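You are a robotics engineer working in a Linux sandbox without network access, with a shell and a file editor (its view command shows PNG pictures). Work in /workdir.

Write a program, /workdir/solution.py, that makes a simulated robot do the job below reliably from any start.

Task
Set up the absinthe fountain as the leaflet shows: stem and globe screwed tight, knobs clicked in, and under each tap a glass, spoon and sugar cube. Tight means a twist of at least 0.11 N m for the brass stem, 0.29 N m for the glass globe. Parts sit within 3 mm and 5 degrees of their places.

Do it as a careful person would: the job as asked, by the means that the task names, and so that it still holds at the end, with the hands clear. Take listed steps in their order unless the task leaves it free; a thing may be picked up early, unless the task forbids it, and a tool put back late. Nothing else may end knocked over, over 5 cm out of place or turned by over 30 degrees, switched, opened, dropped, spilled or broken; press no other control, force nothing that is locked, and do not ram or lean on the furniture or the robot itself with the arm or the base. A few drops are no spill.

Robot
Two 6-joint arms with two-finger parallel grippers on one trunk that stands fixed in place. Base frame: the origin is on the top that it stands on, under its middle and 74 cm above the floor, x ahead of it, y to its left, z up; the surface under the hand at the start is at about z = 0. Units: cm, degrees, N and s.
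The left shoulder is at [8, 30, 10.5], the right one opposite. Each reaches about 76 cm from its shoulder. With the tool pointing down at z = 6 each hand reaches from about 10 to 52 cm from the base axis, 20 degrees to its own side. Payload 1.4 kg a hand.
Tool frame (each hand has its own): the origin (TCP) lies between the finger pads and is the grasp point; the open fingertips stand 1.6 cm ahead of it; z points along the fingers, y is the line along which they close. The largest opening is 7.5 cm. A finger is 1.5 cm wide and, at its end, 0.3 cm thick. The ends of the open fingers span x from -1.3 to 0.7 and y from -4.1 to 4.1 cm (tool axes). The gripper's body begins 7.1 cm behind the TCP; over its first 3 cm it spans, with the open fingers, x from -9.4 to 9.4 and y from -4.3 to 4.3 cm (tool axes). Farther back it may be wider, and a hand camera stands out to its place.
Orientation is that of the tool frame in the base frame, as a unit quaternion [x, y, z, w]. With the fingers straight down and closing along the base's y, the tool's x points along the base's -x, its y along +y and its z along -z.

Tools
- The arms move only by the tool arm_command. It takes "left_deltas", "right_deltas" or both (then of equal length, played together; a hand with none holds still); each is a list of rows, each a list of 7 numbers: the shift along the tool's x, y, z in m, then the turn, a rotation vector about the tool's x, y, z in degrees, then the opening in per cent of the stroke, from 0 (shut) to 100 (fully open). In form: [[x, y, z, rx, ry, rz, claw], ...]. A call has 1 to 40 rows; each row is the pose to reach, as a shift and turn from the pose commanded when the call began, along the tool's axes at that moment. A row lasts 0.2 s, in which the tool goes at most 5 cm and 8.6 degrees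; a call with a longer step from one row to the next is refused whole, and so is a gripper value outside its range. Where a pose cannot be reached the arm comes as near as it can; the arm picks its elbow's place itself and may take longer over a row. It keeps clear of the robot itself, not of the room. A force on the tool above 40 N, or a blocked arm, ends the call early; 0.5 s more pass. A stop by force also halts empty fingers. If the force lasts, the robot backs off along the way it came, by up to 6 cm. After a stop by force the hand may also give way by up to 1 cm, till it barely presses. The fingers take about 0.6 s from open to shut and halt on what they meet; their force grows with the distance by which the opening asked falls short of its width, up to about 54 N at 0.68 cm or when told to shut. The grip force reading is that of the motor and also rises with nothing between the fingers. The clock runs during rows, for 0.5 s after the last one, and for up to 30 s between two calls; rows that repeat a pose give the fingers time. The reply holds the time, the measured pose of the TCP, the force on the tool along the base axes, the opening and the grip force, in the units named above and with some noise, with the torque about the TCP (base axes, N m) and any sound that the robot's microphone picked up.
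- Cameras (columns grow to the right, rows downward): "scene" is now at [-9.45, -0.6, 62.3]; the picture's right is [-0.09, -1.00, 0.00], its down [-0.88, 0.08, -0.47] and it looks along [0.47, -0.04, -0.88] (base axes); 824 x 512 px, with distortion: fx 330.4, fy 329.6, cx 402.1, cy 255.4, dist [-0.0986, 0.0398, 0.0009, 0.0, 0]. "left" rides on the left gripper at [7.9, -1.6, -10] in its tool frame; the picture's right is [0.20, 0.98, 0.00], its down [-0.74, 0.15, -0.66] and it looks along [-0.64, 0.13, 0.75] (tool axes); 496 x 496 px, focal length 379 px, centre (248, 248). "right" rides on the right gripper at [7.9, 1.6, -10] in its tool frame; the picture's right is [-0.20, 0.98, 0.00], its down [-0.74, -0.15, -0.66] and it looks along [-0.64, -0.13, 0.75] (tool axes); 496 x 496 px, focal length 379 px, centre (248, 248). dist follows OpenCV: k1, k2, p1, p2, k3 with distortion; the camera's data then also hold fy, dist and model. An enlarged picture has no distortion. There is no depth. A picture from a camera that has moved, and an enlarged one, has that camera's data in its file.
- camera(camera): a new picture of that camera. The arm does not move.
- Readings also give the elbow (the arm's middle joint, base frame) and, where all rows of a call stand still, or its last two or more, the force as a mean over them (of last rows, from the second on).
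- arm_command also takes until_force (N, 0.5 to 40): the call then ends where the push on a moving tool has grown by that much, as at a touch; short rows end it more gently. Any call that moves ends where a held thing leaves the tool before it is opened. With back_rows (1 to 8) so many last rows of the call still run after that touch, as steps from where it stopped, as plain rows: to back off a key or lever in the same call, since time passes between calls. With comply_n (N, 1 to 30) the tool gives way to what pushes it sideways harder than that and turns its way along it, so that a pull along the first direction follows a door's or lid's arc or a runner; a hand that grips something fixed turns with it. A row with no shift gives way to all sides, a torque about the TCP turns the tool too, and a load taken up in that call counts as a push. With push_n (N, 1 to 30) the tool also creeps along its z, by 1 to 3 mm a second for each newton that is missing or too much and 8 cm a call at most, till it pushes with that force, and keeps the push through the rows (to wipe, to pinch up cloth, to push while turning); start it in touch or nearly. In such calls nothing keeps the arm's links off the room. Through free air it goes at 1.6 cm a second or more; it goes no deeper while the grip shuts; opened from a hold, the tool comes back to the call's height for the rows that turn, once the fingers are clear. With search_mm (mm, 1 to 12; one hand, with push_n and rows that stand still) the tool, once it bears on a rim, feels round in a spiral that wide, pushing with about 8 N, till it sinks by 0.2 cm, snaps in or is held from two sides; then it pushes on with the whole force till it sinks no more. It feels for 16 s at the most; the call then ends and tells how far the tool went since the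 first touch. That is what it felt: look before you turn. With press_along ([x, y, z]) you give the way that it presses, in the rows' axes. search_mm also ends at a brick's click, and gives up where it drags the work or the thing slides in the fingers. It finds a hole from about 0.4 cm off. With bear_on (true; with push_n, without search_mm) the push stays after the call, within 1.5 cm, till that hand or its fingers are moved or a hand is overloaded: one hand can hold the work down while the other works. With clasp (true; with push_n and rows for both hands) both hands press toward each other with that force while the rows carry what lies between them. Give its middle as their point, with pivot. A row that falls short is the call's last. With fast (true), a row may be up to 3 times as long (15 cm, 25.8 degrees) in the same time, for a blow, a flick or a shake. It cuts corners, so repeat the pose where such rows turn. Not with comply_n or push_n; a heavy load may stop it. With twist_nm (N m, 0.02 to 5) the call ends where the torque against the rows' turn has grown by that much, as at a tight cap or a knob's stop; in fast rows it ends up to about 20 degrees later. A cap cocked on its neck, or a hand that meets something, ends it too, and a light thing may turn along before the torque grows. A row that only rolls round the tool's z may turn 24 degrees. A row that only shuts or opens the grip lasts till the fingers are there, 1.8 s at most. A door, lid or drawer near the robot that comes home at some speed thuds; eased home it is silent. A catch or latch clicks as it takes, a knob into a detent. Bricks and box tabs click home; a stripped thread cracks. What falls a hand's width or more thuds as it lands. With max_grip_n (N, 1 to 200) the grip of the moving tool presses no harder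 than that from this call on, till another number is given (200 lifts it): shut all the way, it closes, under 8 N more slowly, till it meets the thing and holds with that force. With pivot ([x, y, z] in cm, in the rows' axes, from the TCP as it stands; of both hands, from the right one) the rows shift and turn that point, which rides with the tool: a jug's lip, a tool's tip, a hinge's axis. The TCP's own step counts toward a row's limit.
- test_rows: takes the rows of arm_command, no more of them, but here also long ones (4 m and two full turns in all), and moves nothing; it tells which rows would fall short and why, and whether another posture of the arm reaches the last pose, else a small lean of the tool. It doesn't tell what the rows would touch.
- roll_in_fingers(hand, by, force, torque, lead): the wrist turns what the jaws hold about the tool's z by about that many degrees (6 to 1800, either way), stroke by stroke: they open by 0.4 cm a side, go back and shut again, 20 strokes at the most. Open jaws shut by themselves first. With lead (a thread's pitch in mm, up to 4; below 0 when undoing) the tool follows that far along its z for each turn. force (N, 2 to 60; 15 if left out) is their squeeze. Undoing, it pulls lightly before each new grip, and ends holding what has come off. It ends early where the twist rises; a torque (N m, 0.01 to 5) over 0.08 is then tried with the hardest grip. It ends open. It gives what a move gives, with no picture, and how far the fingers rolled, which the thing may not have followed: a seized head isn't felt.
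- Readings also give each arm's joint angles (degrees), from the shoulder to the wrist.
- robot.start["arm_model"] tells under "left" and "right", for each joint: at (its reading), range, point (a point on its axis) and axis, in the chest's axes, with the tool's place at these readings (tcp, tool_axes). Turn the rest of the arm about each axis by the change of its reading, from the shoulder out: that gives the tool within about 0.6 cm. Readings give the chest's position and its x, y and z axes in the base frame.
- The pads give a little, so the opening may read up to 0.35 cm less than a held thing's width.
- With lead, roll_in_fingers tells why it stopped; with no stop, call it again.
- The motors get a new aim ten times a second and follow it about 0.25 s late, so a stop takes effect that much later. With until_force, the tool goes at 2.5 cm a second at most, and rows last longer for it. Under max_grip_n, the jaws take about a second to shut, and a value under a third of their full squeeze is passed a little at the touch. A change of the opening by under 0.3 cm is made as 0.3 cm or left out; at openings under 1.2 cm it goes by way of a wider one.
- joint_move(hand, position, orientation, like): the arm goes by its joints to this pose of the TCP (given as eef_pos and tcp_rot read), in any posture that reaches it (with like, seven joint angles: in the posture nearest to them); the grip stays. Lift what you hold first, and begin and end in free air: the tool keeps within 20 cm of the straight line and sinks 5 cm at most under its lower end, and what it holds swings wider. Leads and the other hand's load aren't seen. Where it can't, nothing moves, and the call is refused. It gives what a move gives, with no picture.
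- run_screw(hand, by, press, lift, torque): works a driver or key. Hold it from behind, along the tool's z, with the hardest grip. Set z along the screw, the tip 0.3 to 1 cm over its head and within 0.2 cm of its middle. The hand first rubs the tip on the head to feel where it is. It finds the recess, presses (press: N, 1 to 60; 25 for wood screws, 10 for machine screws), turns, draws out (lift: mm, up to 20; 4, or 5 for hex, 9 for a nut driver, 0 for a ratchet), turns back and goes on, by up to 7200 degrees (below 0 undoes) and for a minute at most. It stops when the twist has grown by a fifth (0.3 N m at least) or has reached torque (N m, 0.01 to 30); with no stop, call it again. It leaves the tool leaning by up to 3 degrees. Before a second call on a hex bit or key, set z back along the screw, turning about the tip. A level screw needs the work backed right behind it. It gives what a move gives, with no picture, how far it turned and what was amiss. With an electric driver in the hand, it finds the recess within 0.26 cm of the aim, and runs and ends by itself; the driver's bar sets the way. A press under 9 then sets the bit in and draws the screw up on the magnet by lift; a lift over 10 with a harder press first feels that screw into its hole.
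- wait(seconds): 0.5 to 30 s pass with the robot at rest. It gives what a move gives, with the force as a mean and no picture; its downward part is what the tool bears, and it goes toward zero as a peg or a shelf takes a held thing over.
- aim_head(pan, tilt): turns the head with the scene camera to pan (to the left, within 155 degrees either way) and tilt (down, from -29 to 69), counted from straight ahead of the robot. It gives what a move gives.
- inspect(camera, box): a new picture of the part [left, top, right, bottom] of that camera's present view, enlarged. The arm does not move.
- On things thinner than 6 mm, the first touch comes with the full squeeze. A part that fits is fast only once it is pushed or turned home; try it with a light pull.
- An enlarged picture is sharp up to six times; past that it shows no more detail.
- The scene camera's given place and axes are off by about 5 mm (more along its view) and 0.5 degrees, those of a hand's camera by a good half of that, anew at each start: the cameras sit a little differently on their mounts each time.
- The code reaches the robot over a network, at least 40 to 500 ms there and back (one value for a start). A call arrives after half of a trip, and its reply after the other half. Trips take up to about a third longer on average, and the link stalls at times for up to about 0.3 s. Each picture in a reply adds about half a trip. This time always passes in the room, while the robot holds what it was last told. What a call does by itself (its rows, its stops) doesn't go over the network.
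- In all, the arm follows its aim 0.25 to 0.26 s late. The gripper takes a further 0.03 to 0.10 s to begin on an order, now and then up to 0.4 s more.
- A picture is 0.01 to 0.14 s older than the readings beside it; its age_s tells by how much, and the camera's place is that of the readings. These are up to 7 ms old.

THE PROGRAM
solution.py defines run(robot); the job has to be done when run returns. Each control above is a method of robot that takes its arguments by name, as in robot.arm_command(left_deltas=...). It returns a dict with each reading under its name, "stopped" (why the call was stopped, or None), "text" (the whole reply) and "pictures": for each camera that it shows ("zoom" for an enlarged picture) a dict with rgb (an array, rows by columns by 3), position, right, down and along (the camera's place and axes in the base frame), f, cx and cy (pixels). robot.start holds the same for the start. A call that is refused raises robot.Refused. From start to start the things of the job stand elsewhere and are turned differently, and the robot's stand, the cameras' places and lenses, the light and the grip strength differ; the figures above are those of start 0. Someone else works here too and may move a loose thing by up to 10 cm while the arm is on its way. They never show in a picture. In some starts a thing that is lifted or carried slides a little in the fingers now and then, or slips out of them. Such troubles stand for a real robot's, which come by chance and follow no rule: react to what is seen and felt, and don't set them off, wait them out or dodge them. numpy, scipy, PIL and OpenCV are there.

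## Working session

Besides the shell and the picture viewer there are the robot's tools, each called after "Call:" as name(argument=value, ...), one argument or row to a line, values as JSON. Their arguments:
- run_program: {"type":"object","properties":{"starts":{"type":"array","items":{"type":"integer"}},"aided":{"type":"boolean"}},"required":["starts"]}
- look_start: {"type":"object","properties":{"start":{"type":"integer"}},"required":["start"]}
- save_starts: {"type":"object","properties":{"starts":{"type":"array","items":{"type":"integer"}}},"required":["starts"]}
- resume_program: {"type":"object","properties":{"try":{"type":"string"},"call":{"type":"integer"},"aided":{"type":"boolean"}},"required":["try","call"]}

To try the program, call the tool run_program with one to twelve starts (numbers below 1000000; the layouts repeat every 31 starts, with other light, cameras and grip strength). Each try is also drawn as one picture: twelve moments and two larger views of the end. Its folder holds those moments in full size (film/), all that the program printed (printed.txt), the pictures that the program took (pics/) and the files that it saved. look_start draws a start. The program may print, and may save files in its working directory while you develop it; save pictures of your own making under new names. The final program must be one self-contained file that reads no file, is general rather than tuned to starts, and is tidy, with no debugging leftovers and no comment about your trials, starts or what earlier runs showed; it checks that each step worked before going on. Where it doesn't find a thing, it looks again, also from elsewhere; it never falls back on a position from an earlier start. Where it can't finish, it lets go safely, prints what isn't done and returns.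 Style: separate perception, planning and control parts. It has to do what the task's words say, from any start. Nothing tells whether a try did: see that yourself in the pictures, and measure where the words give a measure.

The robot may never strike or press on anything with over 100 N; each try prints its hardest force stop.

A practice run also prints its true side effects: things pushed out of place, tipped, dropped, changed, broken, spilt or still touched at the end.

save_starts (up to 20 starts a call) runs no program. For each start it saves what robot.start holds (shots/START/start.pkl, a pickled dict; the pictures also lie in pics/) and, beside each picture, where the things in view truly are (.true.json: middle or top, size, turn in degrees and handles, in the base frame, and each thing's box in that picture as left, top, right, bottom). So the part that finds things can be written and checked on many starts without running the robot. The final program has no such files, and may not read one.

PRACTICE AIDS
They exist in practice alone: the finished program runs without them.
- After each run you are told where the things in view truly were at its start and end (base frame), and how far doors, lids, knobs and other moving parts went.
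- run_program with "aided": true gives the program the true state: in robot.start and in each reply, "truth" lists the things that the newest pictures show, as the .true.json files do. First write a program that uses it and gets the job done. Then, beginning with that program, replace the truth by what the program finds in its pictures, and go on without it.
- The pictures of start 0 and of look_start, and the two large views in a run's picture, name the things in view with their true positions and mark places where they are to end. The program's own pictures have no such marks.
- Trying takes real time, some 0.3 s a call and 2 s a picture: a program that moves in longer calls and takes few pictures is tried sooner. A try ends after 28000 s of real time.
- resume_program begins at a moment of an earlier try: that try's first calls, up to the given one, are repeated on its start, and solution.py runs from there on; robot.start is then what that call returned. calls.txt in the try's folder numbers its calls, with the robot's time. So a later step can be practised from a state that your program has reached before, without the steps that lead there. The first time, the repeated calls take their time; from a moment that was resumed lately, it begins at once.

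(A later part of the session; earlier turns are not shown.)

Call:
run_program(
  starts=[0,1,2,5],
  aided=true,
)

```text
start 0: the program ran to its end; ended at 2499 s after 1144 calls; force stops 0; side effects: none; picture: runs/052_start0/film.png
truly, at the start (base frame, cm): marble base middle [24.1, -12.0, 2.6], turned 123.0 degrees; brass lid middle [44.0, 15.3, 1.9], turned 40.0 degrees; absinthe glass middle [26.5, 36.5, 5.0], turned -99.0 degrees; slotted spoon middle [43.4, -19.4, 1.7], turned -15.0 degrees; sugar cube middle [44.3, 3.2, 1.2], turned -74.0 degrees; absinthe glass middle [35.3, 25.8, 5.0], turned -146.0 degrees; slotted spoon middle [49.1, -20.9, 1.7], turned -15.0 degrees; sugar cube middle [45.8, -0.9, 1.2], turned -64.0 degrees; brass stem middle [54.3, -35.9, 1.5], turned 14.0 degrees; green tap knob middle [34.2, -41.8, 0.9], turned 171.0 degrees; green tap knob middle [42.7, -7.8, 0.9], turned 90.0 degrees; glass globe middle [31.7, 11.8, 5.6], turned -153.0 degrees; small wooden block middle [40.5, -31.5, 1.0], turned 0.0 degrees; spoon rest middle [46.6, -18.9, 0.8], turned -105.0 degrees; pick block middle [33.5, 51.0, 1.3], turned 0.0 degrees; cocktail pick middle [25.5, 51.0, 6.9], turned 90.0 degrees
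truly, at the end (base frame, cm): marble base middle [24.2, -11.9, 2.6], turned 123.0 degrees; brass crossarm middle [24.2, -11.9, 17.7], turned 122.0 degrees; brass lid middle [44.0, 15.3, 1.9], turned 40.0 degrees; absinthe glass middle [29.4, -19.9, 7.1], turned -122.0 degrees; slotted spoon middle [27.4, -21.3, 12.3], turned -57.0 degrees; sugar cube middle [18.8, -3.7, 13.2], turned 33.0 degrees; absinthe glass middle [18.8, -3.7, 7.1], turned -175.0 degrees; slotted spoon middle [16.8, -5.0, 12.3], turned -57.0 degrees; sugar cube middle [29.5, -20.1, 13.2], turned -58.0 degrees; brass stem middle [24.2, -11.9, 12.2], turned -41.0 degrees; green tap knob middle [40.2, -33.2, 0.9], turned -110.0 degrees; green tap knob middle [20.2, -5.6, 19.0], turned 14.0 degrees; glass globe middle [31.7, 11.8, 5.6], turned -153.0 degrees
sing []
Setback: the glass is not where it was
[408]   ^ at fill>insert>bring>take>shut_on
[410] look again ['glass']
[418] still missing []
glass@499 [514] DROP spoon row 4 from [ 49.2 -20.9   4.1] at [ 48.6 -18.2  13.3] -> [48.6, -19.5, 1.7] tilt 0
Setback: the spoon is not where it was
[514]   ^ at fill>insert>bring>carry>carry>travel>follow>rows
[517] look again ['spoon']
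[525] still missing []
spoon@557 Setback: no way was found to bring the spoon to its place
[726]   ^ at fill>insert>bring
[745] DROP spoon row 5 from [ 49.4 -19.5   4.1] at [ 45.9 -11.3  12.3] -> [47.6, -14.9, 1.8] tilt 15
Setback: the spoon is not where it was
[745]   ^ at fill>insert>bring>carry>carry>travel>follow>rows
[748] look again ['spoon']
[750] still missing []
Setback: the spoon is not where it was
[763]   ^ at fill>insert>bring>take>shut_on
[765] look again ['spoon']
[785] still missing []
spoon@818 [836] DROP cube row 5 from [44.9  3.4  3.9] at [41.8  4.2 16.2] -> [42.5, 4.2, 1.2] tilt 0
Setback: the cube is not where it was
[836]   ^ at fill>insert>bring>carry>carry>travel>follow>rows
[839] look again ['cube']
[853] still missing []
cube@884 cube@919 [942] DROP crossarm row 7 from [ 19.5 -43.5   3.9] at [ 30.4 -38.6  12.4] -> [28.3, -39.5, 1.5] tilt 0
Setback: the crossarm is not where it was
[942]   ^ at fill>insert>bring>carry>carry>travel>follow>rows
[947] look again ['crossarm']
[955] still missing []
crossarm@992 Setback: the knob is not where it was
[997]   ^ at fill>insert>bring>take>reach
[997] look again ['knob']
[1020] still missing []
[1041] DROP knob row 6 from [43.2 -7.6  3.3] at [40.3 -1.7  8.8] -> [36.4, -4.9, 0.9] tilt 93
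Setback: the knob is not where it was
[1041]   ^ at fill>insert>bring>carry>carry>travel>follow>rows
[1044] examine crossarm
[1044]   -> True [0.11 0.9 ] [ 0.05  0.08 -0.05]-1.0t0
[1044] look again ['knob']
[1053] still missing []
knob@1131 Setback: no way was found to bring the knob to its place
[1133]   ^ at fill>insert>bring
Setback: no way was found to bring the knob to its place
[1135]   ^ at fill>insert>bring
Setback: no way was found to bring the knob to its place
[1137]   ^ at fill>insert>bring
Setback: no way was found to bring the knob to its place
[1139]   ^ at fill>insert>bring
Setback: no way was found to bring the knob to its place
[1141]   ^ at fill>insert>bring
Setback: no way was found to bring the knob to its place
[1143]   ^ at fill>insert>bring
Not done: knob, globe, lid

END calls 1144 real 1910s cpu 438s sim 2498.5

start 1: the program ran to its end; ended at 2187 s after 1096 calls; force stops 0; side effects: none; picture: runs/052_start1/film.png
truly, at the start (base frame, cm): marble base middle [24.0, -1.8, 2.6], turned 86.0 degrees; brass crossarm middle [16.8, -46.3, 1.5], turned 73.0 degrees; brass lid middle [39.5, 26.2, 1.9], turned -124.0 degrees; absinthe glass middle [51.4, 30.7, 5.0], turned -65.0 degrees; slotted spoon middle [40.8, -18.9, 1.7], turned -15.0 degrees; sugar cube middle [37.0, 0.3, 1.2], turned -67.0 degrees; absinthe glass middle [13.7, 19.5, 5.0], turned -170.0 degrees; slotted spoon middle [46.4, -20.4, 1.7], turned -15.0 degrees; sugar cube middle [39.0, -3.6, 1.2], turned -57.0 degrees; brass stem middle [38.4, -41.0, 1.5], turned -150.0 degrees; green tap knob middle [12.4, -9.3, 0.9], turned -140.0 degrees; green tap knob middle [27.9, -34.6, 0.9], turned -75.0 degrees; glass globe middle [46.0, 13.5, 5.6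], turned 14.0 degrees; small wooden block middle [40.5, -31.5, 1.0], turned 0.0 degrees; spoon rest middle [43.9, -18.4, 0.8], turned -105.0 degrees; pick block middle [33.5, 51.0, 1.3], turned 0.0 degrees
truly, at the end (base frame, cm): marble base middle [24.0, -1.8, 2.6], turned 86.0 degrees; brass crossarm middle [24.0, -1.8, 17.7], turned 85.0 degrees; brass lid middle [24.0, -1.9, 31.5], turned -147.0 degrees; absinthe glass middle [24.7, 7.9, 7.1], turned -174.0 degrees; slotted spoon middle [27.1, 7.9, 12.3], turned 86.0 degrees; sugar cube middle [24.6, 8.1, 13.2], turned -4.0 degrees; absinthe glass middle [23.3, -11.6, 7.1], turned 163.0 degrees; slotted spoon middle [25.7, -11.7, 12.3], turned 86.0 degrees; sugar cube middle [23.3, -11.5, 13.2], turned -94.0 degrees; brass stem middle [24.0, -1.8, 12.2], turned 51.0 degrees; green tap knob middle [23.4, -9.2, 19.0], turned 119.0 degrees; green tap knob middle [24.6, 5.7, 19.0], turned -118.0 degrees; glass globe middle [24.0, -1.8, 24.8], turned 143.0 degrees
 at [42.9 19.8 14.1] -> [46.2, 23.5, 5.0] tilt 0
Setback: the glass is not where it was
[232]   ^ at fill>insert>bring>carry>carry>travel>follow>rows
[235] look again ['glass']
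[243] still missing []
glass@292 [309] DROP glass row 4 from [45.8 22.6  7.3] at [42.3 23.2 15.2] -> [44.5, 23.5, 5.0] tilt 0
Setback: the glass is not where it was
[309]   ^ at fill>insert>bring>carry>carry>travel>follow>rows
[312] look again ['glass']
[330] still missing []
glass@362 [380] DROP spoon row 7 from [ 40.2 -19.8   4. ] at [ 38.7 -14.4  19. ] -> [38.5, -13.5, 0.1] tilt 0
Setback: the spoon is not where it was
[380]   ^ at fill>insert>bring>carry>carry>travel>follow>rows
[383] look again ['spoon']
[392] still missing []
spoon@454 [471] DROP spoon row 6 from [ 45.9 -21.4   4.3] at [ 42.5 -17.1  18.6] -> [44.2, -16.7, 1.7] tilt 0
Setback: the spoon is not where it was
[471]   ^ at fill>insert>bring>carry>carry>travel>follow>rows
[474] look again ['spoon']
[482] still missing []
spoon@521 [538] DROP cube row 6 from [36.5 -0.5  3.8] at [39.8 -4.6 17.9] -> [38.8, -3.6, 1.2] tilt 0
Setback: the cube is not where it was
[538]   ^ at fill>insert>bring>carry>carry>travel>follow>rows
[541] look again ['cube']
[551] still missing []
cube@586 cube@628 [649] DROP crossarm row 4 from [ 15.8 -47.3   4.1] at [ 19.9 -45.8   5.9] -> [19.0, -45.8, 1.5] tilt 0
Setback: the crossarm is not where it was
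[649]   ^ at fill>insert>bring>carry>carry>travel>follow>rows
[654] look again ['crossarm']
[667] still missing []
crossarm@711 [729] DROP knob row 5 from [ 11.7 -10.    3.4] at [14.6 -7.6 11.7] -> [8.9, 6.7, 0.9] tilt 93
Setback: the knob is not where it was
[729]   ^ at fill>insert>bring>carry>carry>travel>follow>rows
[732] look again ['knob']
[741] still missing []
knob@802 knob@874 [893] DROP globe row 4 from [45.2 12.7  7.9] at [44.1  8.9 18.3] -> [36.2, 18.9, 4.6] tilt 109
Setback: the globe is not where it was
[893]   ^ at fill>insert>bring>carry>carry>travel>follow>rows
[896] look again ['globe']
[904] still missing []
globe@1025 [1042] DROP lid row 5 from [39.3 26.8  4.4] at [42.1 20.8 14.8] -> [41.8, 23.3, 1.9] tilt 0
Setback: the lid is not where it was
[1042]   ^ at fill>insert>bring>carry>carry>travel>follow>rows
[1045] examine stem
[1052]   -> True [0.03 0.16] [-0.    0.    0.05]t0
[1052] look again ['lid']
[1061] still missing []
lid@1087 [1089] examine stem
[1095]   -> True [0.01 0.17] [-0.    0.    0.05]t0
The fountain is set up.

END calls 1096 real 1881s cpu 417s sim 2187.2

start 2: the program ran to its end; ended at 3159 s after 1463 calls; force stops 0; side effects: none; picture: runs/052_start2/film.png
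truly, at the start (base frame, cm): marble base middle [31.5, 11.7, 2.6], turned -94.0 degrees; brass crossarm middle [26.8, -20.5, 1.5], turned -92.0 degrees; brass lid middle [35.5, 32.8, 1.9], turned -38.0 degrees; absinthe glass middle [22.8, 35.2, 5.0], turned 62.0 degrees; slotted spoon middle [43.6, -1.0, 1.7], turned 5.0 degrees; sugar cube middle [47.0, 18.0, 1.2], turned -87.0 degrees; absinthe glass middle [13.4, 50.7, 5.0], turned -136.0 degrees; slotted spoon middle [49.3, -0.5, 1.7], turned 5.0 degrees; sugar cube middle [47.6, 13.7, 1.2], turned -77.0 degrees; brass stem middle [14.5, 1.1, 1.5], turned -97.0 degrees; green tap knob middle [33.9, -31.6, 0.9], turned -76.0 degrees; green tap knob middle [17.5, 14.3, 0.9], turned -77.0 degrees; glass globe middle [48.4, 46.1, 5.6], turned 120.0 degrees; sugar dish middle [47.3, 15.8, 0.4], turned -82.0 degrees; small wooden block middle [40.5, -11.5, 1.0], turned 0.0 degrees; fountain leaflet middle [64.5, 10.8, 13.3], turned -89.0 degrees
truly, at the end (base frame, cm): marble base middle [31.5, 11.7, 2.6], turned -94.0 degrees; brass crossarm middle [31.5, 11.6, 17.7], turned -93.0 degrees; brass lid middle [31.4, 11.7, 31.5], turned -19.0 degrees; absinthe glass middle [32.1, 21.4, 7.1], turned -120.0 degrees; slotted spoon middle [34.6, 21.3, 12.3], turned 86.0 degrees; sugar cube middle [30.9, 1.9, 13.2], turned 176.0 degrees; absinthe glass middle [30.8, 2.0, 7.1], turned 66.0 degrees; slotted spoon middle [33.3, 1.7, 12.3], turned 86.0 degrees; sugar cube middle [32.1, 21.3, 13.2], turned -4.0 degrees; brass stem middle [31.5, 11.7, 12.2], turned 102.0 degrees; green tap knob middle [31.9, 19.1, 19.0], turned 61.0 degrees; green tap knob middle [31.1, 4.2, 19.0], turned -122.0 degrees; glass globe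 middle [31.5, 11.7, 24.8], turned 163.0 degrees
the glass is not seen in the hand
[307]   ^ at fill>insert>bring>take>look_in_hand
Setback: the glass is not where it was
Setback: the glass is not where it was
[309]   ^ at fill>insert>bring>set_down>line_up>look_in_hand
[312] look again ['glass']
[331] still missing []
glass@391 [408] DROP spoon row 5 from [43.4 -0.9  4.2] at [43.8 -1.2 13.4] -> [41.9, -1.8, 1.7] tilt 0
Setback: the spoon is not where it was
[408]   ^ at fill>insert>bring>carry>carry>travel>follow>rows
[411] look again ['spoon']
[421] still missing []
Setback: a straight move is out of reach
[427]   ^ at fill>insert>bring>take>reach>glide>line
spoon@460 [477] DROP spoon row 4 from [49.4 -0.5  4.4] at [49.6 -1.1 12.6] -> [49.7, -0.8, 1.7] tilt 0
Setback: the spoon is not where it was
[477]   ^ at fill>insert>bring>carry>carry>travel>follow>rows
[480] look again ['spoon']
[489] still missing []
spoon@518 [535] DROP cube row 7 from [46.8 18.1  3.4] at [52.4 15.9 18.9] -> [52.9, 14.1, 0.8] tilt 0
Setback: the cube is not where it was
[535]   ^ at fill>insert>bring>carry>carry>travel>follow>rows
[538] look again ['cube']
[628] still missing ['cube']
cube@668 [668] look again ['cube']
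[707] still missing []
cube@765 [786] DROP crossarm row 5 from [ 26.7 -20.7   4.4] at [ 29.8 -18.2  17. ] -> [28.1, -19.6, 1.5] tilt 0
Setback: the crossarm is not where it was
[786]   ^ at fill>insert>bring>carry>carry>travel>follow>rows
[791] examine cube
[797]   -> True [0.09 1.52] [-0.18  0.07  0.03]0.0t0
[797] look again ['crossarm']
[808] still missing []
crossarm@860 [878] DROP knob row 4 from [ 33.8 -31.9   3.3] at [ 37.1 -24.    8.6] -> [39.9, -26.2, 0.9] tilt 93
Setback: the knob is not where it was
[878]   ^ at fill>insert>bring>carry>carry>travel>follow>rows
[883] look again ['knob']
[893] still missing []
knob@995 knob@1078 [1095] DROP globe row 7 from [48.2 46.4  8.2] at [48.7 35.4 21.7] -> [49.0, 37.8, 5.6] tilt 0
Setback: the globe is not where it was
[1095]   ^ at fill>insert>bring>carry>carry>travel>follow>rows
[1098] look again ['globe']
[1201] still missing ['globe']
Setback: no globe was found
[1201]   ^ at find_all
[1201] look again ['globe']
[1277] still missing []
globe@1395 [1410] DROP lid row 4 from [35.9 33.2  4.1] at [39.3 30.6 13.4] -> [38.1, 31.7, 1.9] tilt 0
Setback: the lid is not where it was
[1410]   ^ at fill>insert>bring>carry>carry>travel>follow>rows
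[1413] look again ['lid']
[1421] still missing []
lid@1461 The fountain is set up.

END calls 1463 real 2467s cpu 530s sim None

start 5: the program ran to its end; ended at 1162 s after 512 calls; force stops 0; side effects: fountain glass0 is still touched; picture: runs/052_start5/film.png
truly, at the start (base frame, cm): marble base middle [31.8, 24.4, 2.6], turned -94.0 degrees; brass crossarm middle [44.6, -22.6, 1.5], turned -31.0 degrees; brass lid middle [32.8, 45.7, 1.9], turned -26.0 degrees; absinthe glass middle [18.0, 16.6, 5.0], turned -45.0 degrees; slotted spoon middle [42.9, 12.5, 1.7], turned 4.0 degrees; sugar cube middle [46.2, 31.0, 1.2], turned -103.0 degrees; absinthe glass middle [15.4, 42.8, 5.0], turned 73.0 degrees; slotted spoon middle [48.7, 12.9, 1.7], turned 4.0 degrees; sugar cube middle [45.6, 26.7, 1.2], turned -93.0 degrees; brass stem middle [14.2, 1.0, 1.5], turned 69.0 degrees; green tap knob middle [45.9, -11.7, 0.9], turned -22.0 degrees; green tap knob middle [28.0, 1.6, 0.9], turned -64.0 degrees; sugar dish middle [45.9, 28.8, 0.4], turned -98.0 degrees; spoon rest middle [45.7, 14.0, 0.8], turned -86.0 degrees; fountain leaflet middle [62.8, 18.3, 13.3], turned -89.0 degrees; small wooden block middle [40.5, -1.5, 1.0], turned 0.0 degrees
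truly, at the end (base frame, cm): marble base middle [26.9, 21.4, 2.6], turned -91.0 degrees; brass crossarm middle [44.6, -22.6, 1.5], turned -31.0 degrees; brass lid middle [33.8, 46.0, 1.9], turned -28.0 degrees; absinthe glass middle [13.9, 19.4, 2.7], turned -63.0 degrees; slotted spoon middle [42.9, 12.5, 1.7], turned 4.0 degrees; sugar cube middle [46.2, 31.0, 1.2], turned -103.0 degrees; absinthe glass middle [26.9, 31.2, 7.1], turned -121.0 degrees; slotted spoon middle [48.7, 12.9, 1.7], turned 4.0 degrees; sugar cube middle [45.6, 26.7, 1.2], turned -93.0 degrees; brass stem middle [26.9, 21.4, 12.2], turned -76.0 degrees; green tap knob middle [45.9, -11.7, 0.9], turned -22.0 degrees; green tap knob middle [28.0, 1.6, 0.9], turned -64.0 degrees; glass globe middle [41.9, 57.7, 5.6], turned -85.0 degrees
Setback: the base is not where it was
[49]   ^ at fill>insert>bring>bring_out>calibrate
[81] DROP stem row 6 from [14.3  0.9  4.1] at [16.6  7.4 15.2] -> [17.0, 5.9, 1.5] tilt 90
Setback: the stem is not where it was
[81]   ^ at fill>insert>bring>carry>carry>travel>follow>rows
[84] look again ['stem']
[104] still missing []
stem@291 [310] DROP glass row 6 from [18.  16.6  7.7] at [17.7 15.6 18.4] -> [17.9, 16.0, 5.0] tilt 0
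Setback: the glass is not where it was
[310]   ^ at fill>insert>bring>carry>carry>travel>follow>rows
[313] look again ['glass']
[322] still missing []
Setback: the glass is not where it was
[337]   ^ at fill>insert>bring>carry>carry>travel>follow>rows>rows
[340] look again ['glass']
[352] still missing []
Setback: the glass is not where it was
[367]   ^ at fill>insert>bring>carry>carry>travel>follow>rows>rows
[370] look again ['glass']
[379] still missing []
glass@410 Setback: the right arm fell short
[418]   ^ at fill>insert>bring>take>reach>glide>follow>rows>rows
Setback: the right arm fell short
[428]   ^ at fill>insert>bring>take>reach>glide>follow>rows>rows
[431] examine stem
[437]   -> True [0.14 0.63] [-0.    0.    0.05]t0
[437] examine glass
[443]   -> True [0.08 0.32] [-0.    0.17 -0.05]t0
Setback: the glass is not where it was
[454]   ^ at fill>insert>bring>take>shut_on
[457] look again ['glass']
[468] still missing []
[488] DROP glass row 4 from [15.4 16.6  4.8] at [16.1 16.  10. ] -> [13.9, 19.4, 2.7] tilt 88
Setback: the glass is not where it was
[488]   ^ at fill>insert>bring>carry>carry>travel>follow>rows
[491] look again ['glass']
[500] still missing []
Setback: the right arm fell short
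[508]   ^ at fill>insert>bring>take>reach>glide>follow>rows>rows
Not done: glass, spoon, spoon, cube, cube, crossarm, knob, knob, globe, lid

END calls 512 real 912s cpu 243s sim 1161.9
```

```bash
cd /workdir; cat lg.sh; W=170 ./lg.sh 052_start0 992 1135 'fit|agree|ease' | head -70; cat src/47_grasps.py
```

```text
#!/bin/bash
# lg.sh run from to [pattern to drop]
awk -v a=$2 -v b=$3 '{ if (match($0,/^\[[0-9]+\]/)) n=substr($0,2,RLENGTH-2)+0; if (n>=a && n<=b) print }' runs/$1/log.txt | grep -v -E "${4:-cand|agree}" | cut -c1-${W:-200}
[992]     revise stem 0.66 seen 0.89 MOVED 0.00,0.1 est-true [ 0.01 -0.01 -0.05]
[992]     revise glass 0.57 seen 0.92 MOVED 0.02,0.1 est-true [ 0.03 -0.06  0.06]
[992]     revise glass 0.66 seen 0.99 MOVED 0.02,0.1 est-true [0.17 0.06 0.05]
[992]     revise spoon 0.71 seen 0.96 MOVED 0.02,0.1 est-true [ 0.12 -0.07  0.  ]
[992]     revise spoon 0.71 seen 1.35 MOVED 0.04,0.1 est-true [0.21 0.11 0.04]
[992]     revise cube 0.60 seen 1.51 MOVED 0.04,0.2 est-true [-0.   -0.04 -0.01]
[992]     revise cube 0.60 seen 2.00 MOVED 0.04,0.2 est-true [0.14 0.03 0.01]
[992]     revise crossarm 0.72 seen 1.68 MOVED 0.02,0.1 est-true [ 0.09 -0.06  0.1 ]
[992]
        REVIEW
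        stem [-0.01 -0.01  0.  ]0.2 TRUE [ 0.   -0.    0.05]t0
        glass [ 0.19 -0.09 -0.  ]0.3 TRUE [ 0.26 -0.   -0.05]t0
        glass [-0.02 -0.04 -0.01]0.2 TRUE [ 0.02  0.06 -0.05]t0
        spoon [ 0.03 -0.09  0.03]0.8 TRUE [0.17 0.06 0.03]0.0t0
        spoon [-0.01 -0.08  0.04]0.3 TRUE [0.02 0.07 0.03]0.0t0
        cube [-0.01 -0.05  0.  ]0.5 TRUE [0.04 0.02 0.03]-1.0t0
        cube [-0.02 -0.01  0.02]0.7 TRUE [0.02 0.06 0.03]0.0t0
        crossarm [-0.01 -0.    0.05]0.8 TRUE [ 0.05  0.08 -0.05]-1.0t0
[992] == PLACE knob cpu 316
[994]    cand globe 0.49 [32.4 12.1  5.6]
[994] park left
[994] take knob[ 34.3 -41.7   0.9] right tilt 86 at [-1.   0.   2.8]
[994] reach knob[ 34.3 -41.7   0.9] right tilt 86 at [-1.   0.   2.8] 
[997]   ^ at fill>insert>bring>take>reach
[997] SETBACK the knob is not where it was
[997] == PLACE knob cpu 321
[997] look again ['knob']
[999]     revise knob 0.30 seen 0.35  est-true [-0.88 -0.36 -0.03]
[999]    cand knob 0.00 [ 39.6 -33.3   0.9]
[999]    cand knob 0.00 [ 40.9 -33.8   0.9]
[999] rise left 
[999] park left
[999] rise right 
[1000] park right
[1003]    cand knob 0.00 [ 40.4 -33.2   0.9]
[1003]    cand knob 0.00 [ 39.6 -33.3   0.9]
[1005]     revise knob 0.22 seen 0.52  
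[1005]    cand knob 0.26 [ 39.3 -19.5   0.9]
[1005]     revise knob 0.19 seen 0.31  
[1005]    cand knob 0.00 [ 38.4 -19.9   0.9]
[1005]     revise knob 0.46 seen 0.33  
[1005]    cand knob 0.00 [ 34.5 -11.8   0.9]
[1005]     revise knob 0.00 seen 0.00  
[1005]    cand knob 0.00 [ 41.6 -23.1   0.9]
[1009]    cand knob 0.76 [ 40.9 -33.8   0.9]
[1009] measure knob[ 40.9 -33.8   0.9]
[1009] park left
[1020] still missing []
[1024]    cand globe 0.48 [32.4 12.1  5.6]
[1024] park left
[1024] take knob[43.2 -7.7  0.9] right tilt 62 at [-1.1 -0.2  3.3]
[1024] reach knob[43.2 -7.7  0.9] right tilt 62 at [-1.1 -0.2  3.3] 
[1034]    width 1.62
[1038]     revise knob 0.82 seen 0.86  est-true [ 0.28 -0.21  0.12] w 1.62
[1038] carry right goal[20.5 -5.4 17.3]
[1041] DROP knob row 6 from [43.2 -7.6  3.3] at [40.3 -1.7  8.8] -> [36.4, -4.9, 0.9] tilt 93
[1041]   ^ at fill>insert>bring>carry>carry>travel>follow>rows
[1041] SETBACK the knob is not where it was
[1041] let_go right
[1044]     revise stem 0.59 seen 0.62 MOVED 0.00,0.1 est-true [ 0.02 -0.02 -0.03]
[1044]     revise glass 0.61 seen 0.81 MOVED 0.00,0.0 est-true [ 0.02 -0.08  0.03]
[1044]     revise glass 0.66 seen 0.77 MOVED 0.00,0.1 est-true [0.19 0.05 0.05]
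[1044]     revise spoon 0.76 seen 0.72 MOVED 0.05,0.2 est-true [ 0.14 -0.13  0.  ]
[1044]     revise spoon 0.80 seen 0.83 MOVED 0.06,0.1 est-true [0.25 0.07 0.01]
[1044]     revise cube 0.58 seen 0.86 MOVED 0.01,0.0 est-true [ 0.05 -0.07 -0.03]
[1044]     revise cube 0.64 seen 1.00 MOVED 0.06,0.2 est-true [ 0.2  -0.01 -0.01]
[1044]     revise crossarm 0.75 seen 0.99 MOVED 0.09,0.1 est-true [ 0.08 -0.04  0.25]
[1044] examine crossarm
[1044] close_views crossarm[ 24.4 -11.7  17.9] 
[1044] park left


# ------------------------------------------------------------------------------------------------
# Planning: grasps and stops
# ------------------------------------------------------------------------------------------------

LENS = (7.9, 0, -10)   # about where a hand's camera is, in the tool frame
LIFT = 2.0   # a thing is lifted and lowered by this much straight up


class Grip:
    """A family of grasps on one kind of thing: tool poses in the thing's frame.

    A spot is a point of the thing and how far ahead of the grasp point it lies. Tilts count from
    fingers that point down the thing's axis. Each row of `poses` is one grasp, repeated for all the
    thing's like turns. The open hand comes and goes by `back`. A grip that is not `firm` only
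    serves to move a thing about on the table. In a `flat` one the pads square the thing up. For a
    thin thing the fingertips go farther by `press`, to bear on what it lies on.
    """

    def __init__(self, kind, width, force, spots, tilts, best_tilt, ways=(np.eye(4),), spare=0.9, back=3.5,
                 firm=True, flat=False, press=0):
        self.width, self.force, self.opening = width, force, min(OPENING, width + 2 * spare)
        self.back, self.firm, self.flat, self.press = back, firm, flat, press
        shut, opened = finger_balls(width), np.vstack([finger_balls(self.opening), hand_balls(1)])
        poses, costs = [], []
        for (rank, (spot, depth)), tilt, way in itertools.product(enumerate(spots), tilts, ways):
            pose = shift(*spot) @ way @ rot_y(180 - tilt) @ shift(0, 0, -depth)
            gaps = [(SHAPES[kind].distance(apply(pose, b[:, :3])) - b[:, 3]).min() for b in (shut, opened)]
            if (gaps[0] > -0.1 or not firm) and gaps[1] > 0.2:
                hidden = hidden_by([Thing("fingers", Frame(pose), fingers_shape(width))], SHAPES[kind].skin,
                                   apply(pose, LENS)).mean()
                poses.append(TURNS[kind] @ pose)
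                costs.append(min(abs(tilt - best_tilt) / 30, 1.5) + 0.5 * rank + 3 * hidden + 4 * (not firm) + 20 * press)
        self.poses, self.costs = np.array(poses), np.array(costs)


def on_axis(*spots):
    return [((0, 0, height), depth) for height, depth in spots]


SIDEWAYS = (54, 62, 70, 78, 86, 98, 112, 126, -72, -84, -96, -110, -124)
ACROSS = rot_z([90, 270])
GRIPS = {
    "stem": [Grip("stem", 2.44, 50, on_axis((6.8, 0.55), (8.8, 0.55)), SIDEWAYS, 64, back=4.5)],
    "glass": [Grip("glass", 5.8, 18, on_axis((9.0, 0)), (-15, 0, 12, 24, 36, 48, 60, 74, 88, -60, -74, -88), 20,
                   back=4.5),
              Grip("glass", 4.2, 18, on_axis((5.5, 0.3)), (75, 95, 115, -85, -105), 90, spare=1.2, back=4.5, firm=False)],
    "spoon": [Grip("spoon", 1.0, 25, [((0, -6.9, 0.1), 0.8)], (-36, -24, -12, 0, 12, 24, 33, 42), 10, ACROSS, 0.8, 2.5),
              *(Grip("spoon", width, 25, [((0, y, 0.1), depth) for depth in (1.3, 1.75)], (-12, 0, 12), 0, ACROSS,
                     0.7, 2.5, press=0.35) for width, y in ((1.0, -6.9), (3.3, 0)))],
    "cube": [Grip("cube", 1.6, 10, on_axis((1.05, 1.1), (1.15, 1.25)), (-15, 0, 12, 24, 34, 44, 52, 60, 68), 5,
                  spare=0.55, back=2.5, flat=True)],
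    "crossarm": [Grip("crossarm", 3.3, 40, on_axis((1.9, 0.3), (2.5, 1.1)), (10, 24, 34, 43, 50), 35,
                      rot_z(range(0, 180, 15)))],
    "knob": [Grip("knob", 1.76, 50, on_axis((2.7, 1.05), (2.7, 1.28)), SIDEWAYS, 62, spare=0.7, back=3),
             Grip("knob", 1.9, 20, on_axis((2.7, 1.28)), (75, 100, 128), 90, rot_x([-30, 30, 150, 210]), 1.0, 3, False),
             Grip("knob", 3.6, 20, on_axis((1.8, 1.28)), (75, 100, 128), 90, rot_x([-90, 90]), 0.7, 3, False)],
    "globe": [Grip("globe", 5.4, 40, on_axis((10.5, 0.5)), (15, 40, 50, 60, 70, 80, 90, -70, -90), 62, back=4.5)],
    "lid": [Grip("lid", 1.56, 35, on_axis((3.15, 0.95), (3.3, 1.2)), (0, 20, 40, 48, 52, 56), 50, back=2.5)],
}
TWISTS = {
    "stem": Grip("stem", 2.44, 50, on_axis((6.8, 0.3), (8.8, 0.3)), (36, 44, 52, 60, 70, 80), 55, back=4),
    "globe": Grip("globe", 5.4, 40, on_axis((10.5, 0.3)), (40, 48, 56, 64, 72, 80), 60, back=4),
}
HOVER = 0.5
PUSH = Grip("knob", 0, 30, on_axis((KNOB_HEIGHT + HOVER, 1.6)), range(-28, 44, 4), 0, spare=0, back=2.5)


def pose_costs(space, grip, tools, lift, caution=0):
    """What it costs to take or leave a thing with the tool at these poses; infinite where it can't.

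    A caution of 1 widens the margins, and one of -1 narrows them.
    """
    shape, tools, least_room = tools.shape[:-2], tools.reshape(-1, 4, 4), 2.5 + 2 * caution
    stages = [(0, 0, grip.opening, 0.08), (0, lift, grip.width, 0.5), (grip.back, 0, grip.opening, 0.5),
              (grip.back / 2, 0, grip.opening, 0.2), (0, lift / 2, grip.width, 0.2)]
    balls = np.vstack([finger_balls(grip.opening)[:8], hand_balls(space.arm.side)[[0, 3, -1]]])
    alive = np.flatnonzero((tools[:, 2, :3] @ balls[:, :3].T + tools[:, 2, 3:] > balls[:, 3] - 0.1).all(1))
    costs = np.zeros(len(tools))
    for check in (False, True):
        for back, up, width, needed in stages if check else stages[:3]:
            q = space.arm.solve(shift(0, 0, up) @ tools[alive] @ shift(0, 0, -back))
            room = np.minimum(space.arm.room(q) if check else joint_room(q), 81 - np.abs(q[:, 4]))
            alive, q, room = alive[room > least_room], q[room > least_room], room[room > least_room]
            if check and len(alive):
                gaps = space.clearance(q, width)
                spare = np.maximum(gaps - needed - caution * (0.1 + 0.4 * needed), 0)
                costs[alive] += 2 / room + (q[:, 4] / 170) ** 2 + 0.25 * np.maximum(2 - gaps, 0) + 0.2 / (spare + 0.25)
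                costs[alive] += sum(2 * np.exp(-(norm((q - bad) * EFFORT) / 7) ** 2) for bad in space.arm.mishaps)
                alive = alive[spare > 0]
    result = np.full(len(tools), np.inf)
    result[alive] = costs[alive]
    return result.reshape(shape)


class Goal:
    """Where a thing is to go: equally good poses, on the base if one is given, each with a cost.

    The thing comes straight down from `lift` above.
    """

    def __init__(self, poses, base=None, lift=LIFT, costs=0):
        self.local, self.base, self.lift = np.reshape(poses, (-1, 4, 4)), base, lift
        self.costs = np.broadcast_to(costs, len(self.local))

    @property
    def poses(self):
        return self.local if self.base is None else self.base.pose @ self.local

    @property
    def pose(self):
        return self.poses[0]

    def only(self, index):
        return Goal(self.local[index], self.base, self.lift)


Hold = collections.namedtuple("Hold", "arm grip grasp")
Route = collections.namedtuple("Route", "cost hold first_stop")


def cheapest_chain(first, last, holding, links, detour):
    """The cheapest run of holds that changes at up to three stops: its cost, first hold and stops."""
    reached, trail, best = first, [], (np.inf, None, [])
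    for _ in range(3):
        arrivals = reached + links
        departures = (arrivals.min(1) + detour)[:, None] + links + holding
        trail.append((arrivals.argmin(1), departures.argmin(0)))
        reached = departures.min(0)
        if (reached + last).min() < best[0]:
            hold, halts = (reached + last).argmin(), []
            for came_with, halted_at in reversed(trail):
                halts.insert(0, halted_at[hold])
                hold = came_with[halts[0]]
            best = (reached + last).min(), hold, halts
    return best


class Planner:
    """Finds how a thing gets to its goal: with which arm and grasp, and by which stops on the table."""

    def __init__(self, arms, things, eye):
        self.arms, self.things, self.eye = arms, things, eye
        self.spots, self.table = np.zeros((0, 2)), np.zeros((0, 2))
        self.fences, self.caution = [UNSEEN], 0

    def mark_out(self):
        """Takes the table to lie between the parts seen so far, and keeps the arms from going far beyond them."""
        self.spots = np.vstack([self.spots] + [t.corners()[:, :2] for t in self.things if t.kind in PARTS | FLOORS])
        sides = ConvexHull(self.spots).equations
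        grid = np.array(list(itertools.product(np.arange(14, 52, 4.0), np.arange(*REACH[:, 1], 4.0))))
        self.table = grid[(grid @ sides[:, :2].T + sides[:, 2]).max(1) < 1]
        right, left = self.spots[:, 1].min(), self.spots[:, 1].max()
        known = [right, left] + [thing.position[1] for thing in self.things if thing.kind in BULK]
        self.fences = [fence((REACH[1, 0], 200), (-200, 200)), fence((-200, -28), (-200, 200)),
                       fence((-200, 200), (-200, min(right - 30, -62))), fence((-200, 200), (max(left + 30, 62), 200)),
                       flank((-200, min(known) - 10)), flank((max(known) + 10, 200))]

    def imagine(self, gone=(), added=(), caution=None):
        """A planner for the table as it will be without some things and with others."""
        planner = copy.copy(self)
        planner.things = [thing for thing in self.things if thing not in gone] + list(added)
        planner.caution = self.caution if caution is None else caution
        return planner

    def space(self, arm, without=None, other_parked=True):
        """The arm's free space. What rides on a thing is left out with it."""
        other = self.arms[arm is self.arms[0]]
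        things = [thing for thing in self.things if not (without and thing.frame.rides_on(without.frame))]
        things += [Thing(thing.kind, thing.frame, BULK[thing.kind]) for thing in things if thing.kind in BULK]
        return Space(arm, things + self.fences + (other.parked_body() if other_parked else other.body()))

    def viewpoints(self, arm, point, thing=None):
        """Postures in which a hand's camera looks down at a point, on a thing or not, the handiest first."""
        random, count = np.random.default_rng(0), 8000
        tools = (rot_z(random.uniform(-180, 180, count)) @ rot_y(random.uniform(130, 205, count))
                 @ rot_z(random.normal(0, 20, count)))
        sight = tools[:, :3, :3] @ arm.mount[:3, :3] @ unit([0, -0.33, 1])
        reach = random.uniform(24, 55, count)
        eyes = point - reach[:, None] * sight
        tools[:, :3, 3] = eyes - tools[:, :3, :3] @ arm.mount[:3, 3]
        q = arm.solve(tools)
        blockers = [other for other in self.things if other is not thing and thing] + [a.pedestal for a in self.arms]
        good = (arm.room(q) > 6) & (sight[:, 2] < -0.3) & ~hidden_by(blockers, eyes, point)
        q, gaps = q[good], self.space(arm).clearance(q[good], OPENING)
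        costs = reach[good] + 20 * sight[good, 2] - 6 * gaps
        return q[gaps > 2][np.argsort(costs[gaps > 2])[:60]]

    def vantage(self, point, thing=None):
        """The arm that best looks at a point, and its viewpoints."""
        options = {arm: self.viewpoints(arm, point, thing)[:30] for arm in self.arms}
        arm = max(options, key=lambda arm: len(options[arm]) - 0.2 * norm(arm.foot[:3, 3] - point))
        return arm, options[arm]

    def landmark(self, arm):
        """The thing by which an arm is best calibrated, the base before all, and viewpoints on it."""
        things = [thing for kind in ("base", "crossarm", "stem", "glass", "spoon", "lid", "globe")
                  for thing in self.things if thing.kind == kind and not any(a.held is thing for a in self.arms)]
        options = [(thing, self.viewpoints(arm, thing.middle)) for thing in things]
        return max(options, key=lambda option: min(len(option[1]), 20))

    def goal_costs(self, space, grip, goal, grasps, in_hand=False):
        """The cost of each grasp (rows) at each of a goal's poses (columns)."""
        tools = goal.poses @ grasps[:, None]
        costs = pose_costs(space, grip, tools, goal.lift, -1 if in_hand else self.caution) + goal.costs
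        good = np.isfinite(costs)
        if good.any() and goal.base:
            costs[good] += 1.5 * space.shades(space.arm.solve(tools[good]), goal.pose[:3, 3], self.eye)
        return costs if grip.firm or not goal.base else costs + np.inf

    def stops(self, thing, goal):
        """Poses in which a thing could be set down on the way, the handiest first, and their costs.

        A held thing can also go back to where it was taken from.
        """
        others = [other for other in self.things if other is not thing]
        if thing.kind == "spoon":
            poses = [glass.pose @ rot_z(yaw) @ shift(0, 0, GLASS_HEIGHT) for glass in others
                     if glass.kind == "glass" and lean(glass.pose) < 5 for yaw in range(0, 360, 20)]
            others, margin = [other for other in others if other.kind != "glass"], 0.8
        else:
            attitudes = RESTS[thing.kind][:1]
            attitudes += [rest for rest in RESTS[thing.kind][1:] if abs(lean(rest) - lean(thing.pose)) < 20]
            turned = [rot_z(yaw) @ attitude for attitude in attitudes
                      for yaw in range(0, 360 // len(TURNS[thing.kind]) if lean(attitude) < 1 else 360, 30)]
            poses = shift(*self.table.T, 0)[:, None] @ np.array(turned)
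            others, margin = others + [POLE] + [arm.pedestal for arm in self.arms], 2.5
        poses = np.reshape(poses, (-1, 4, 4))
        outline = thing.shape.skin[::len(thing.shape.skin) // 30 + 1]
        poses = poses[distances(others, apply(poses, outline), np.zeros(len(outline)), -FAR) > margin]
        costs = 5 + 0.02 * (norm(poses[:, :3, 3] - thing.position) + norm(poses[:, :3, 3] - goal.pose[:3, 3]))
        order = np.argsort(costs + np.random.default_rng(0).exponential(1.5, len(costs)))
        sources = np.reshape([arm.source for arm in self.arms if arm.held is thing], (-1, 4, 4))
        return np.vstack([sources, poses[order]]), np.append([6] * len(sources), costs[order])

    def route(self, thing, goal, by_stops=True):
        """The best way to the goal from the table or from the hand that holds the thing, or None."""
        spaces = {arm: self.space(arm, thing) for arm in self.arms}
        held = next((Hold(arm, arm.grip, inverse(thing.frame.pose)) for arm in self.arms if arm.held is thing), None)
        families = [(arm, grip, grip.poses[:, 0], False) for arm in self.arms for grip in GRIPS[thing.kind]]
        holding = np.concatenate([grip.costs for _, grip, *_ in families])
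        holds, first = [], []
        for arm, grip, *_ in families:
            costs = pose_costs(spaces[arm], grip, thing.pose @ grip.poses, LIFT, self.caution) + (np.inf if held else 0)
            holds += [Hold(arm, grip, row[turn]) for row, turn in zip(grip.poses, costs.argmin(1))]
            first += list(costs.min(1) + grip.costs)
        if held:
            families.append((held.arm, held.grip, held.grasp[None], True))
            holds, first, holding = holds + [held], first + [0], np.append(holding, np.inf)

        def leaving(where):
            return np.concatenate([self.goal_costs(spaces[arm], grip, where, grasps, in_hand)
                                   for arm, grip, grasps, in_hand in families])

        first, last = np.array(first), leaving(goal).min(1)
        if np.isfinite(first + last).any():
            return Route((first + last).min(), holds[(first + last).argmin()], goal)
        if not by_stops or np.isinf(first).all() or np.isinf(last).all():
            return None
        (stops, detours), turns = self.stops(thing, goal), TURNS[thing.kind]
        links, cost = np.zeros((0, len(holds))), np.inf
        while len(links) < min(len(stops), 600):
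            costs = leaving(Goal(stops[len(links):len(links) + 40, None] @ turns))
            links = np.vstack([links, costs.reshape(len(holds), -1, len(turns)).min(2).T])
            cost, hold, halts = cheapest_chain(first, last, holding, links, detours[:len(links)])
            if np.isfinite(cost) and len(links) >= 120 * len(halts) - 40:
                break
        return Route(cost, holds[hold], Goal(stops[halts[0]] @ turns)) if np.isfinite(cost) else None

    def hold(self, thing, grip):
        """The handiest hold on a thing that is to stay about where it is, and its cost."""
        best = np.inf, None
        for arm in self.arms:
            costs = pose_costs(self.space(arm, thing), grip, thing.pose @ grip.poses, 0.7) + grip.costs[:, None]
            if costs.min() < best[0]:
                best = costs.min(), Hold(arm, grip, grip.poses.reshape(-1, 4, 4)[costs.argmin()])
        return best

    def staging(self, thing, goal, present):
        """Poses on the table, free now as well, from which a thing will get to its goal in one go."""
        both = self.imagine(added=[other for other in present.things if other not in self.things])
        others = self.imagine([thing])
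        handy = (pose for pose in both.stops(thing, goal)[0][:300]
                 if others.route(Thing(thing.kind, Frame(pose)), goal, False))
        return np.array(list(itertools.islice(handy, 20)))

    def stroke(self, thing):
        """The best hold to turn an upright part clockwise, or None, and by how many degrees at a time."""
        grip, best = TWISTS[thing.kind], (np.inf, None, 0)
        for arm in self.arms:
            costs = pose_costs(self.space(arm, thing), grip, thing.pose @ grip.poses, 0.4)
            worst = np.maximum.accumulate([np.roll(costs, steps, 1) for steps in range(11)])[3:]
            total = worst + grip.costs[:, None] + 30 / np.arange(3, 11)[:, None, None]
            steps, row, turn = np.unravel_index(total.argmin(), total.shape)
            if total.min() < best[0]:
                best = total.min(), Hold(arm, grip, grip.poses[row, turn]), 10 * (steps + 3)
        return best[1:]

    def push(self, knob):
        """The hold in which pushing a knob strains the wrist least, or None. Fingertips on top serve best."""
        best = np.inf, None
        for arm, grip in itertools.product(self.arms, (PUSH, GRIPS["knob"][0])):
            grasps = grip.poses.reshape(-1, 4, 4)
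            costs = pose_costs(self.space(arm, None if grip is PUSH else knob), grip, knob.pose @ grasps, 0.5)
            q = arm.solve(knob.pose @ grasps)
            costs += np.abs(arm.pressing(q, knob.position, 10) - q).max(1) + 5 * (grip is not PUSH)
            if costs.min() < best[0]:
                best = costs.min(), Hold(arm, grip, grasps[costs.argmin()])
        return best[1]
```

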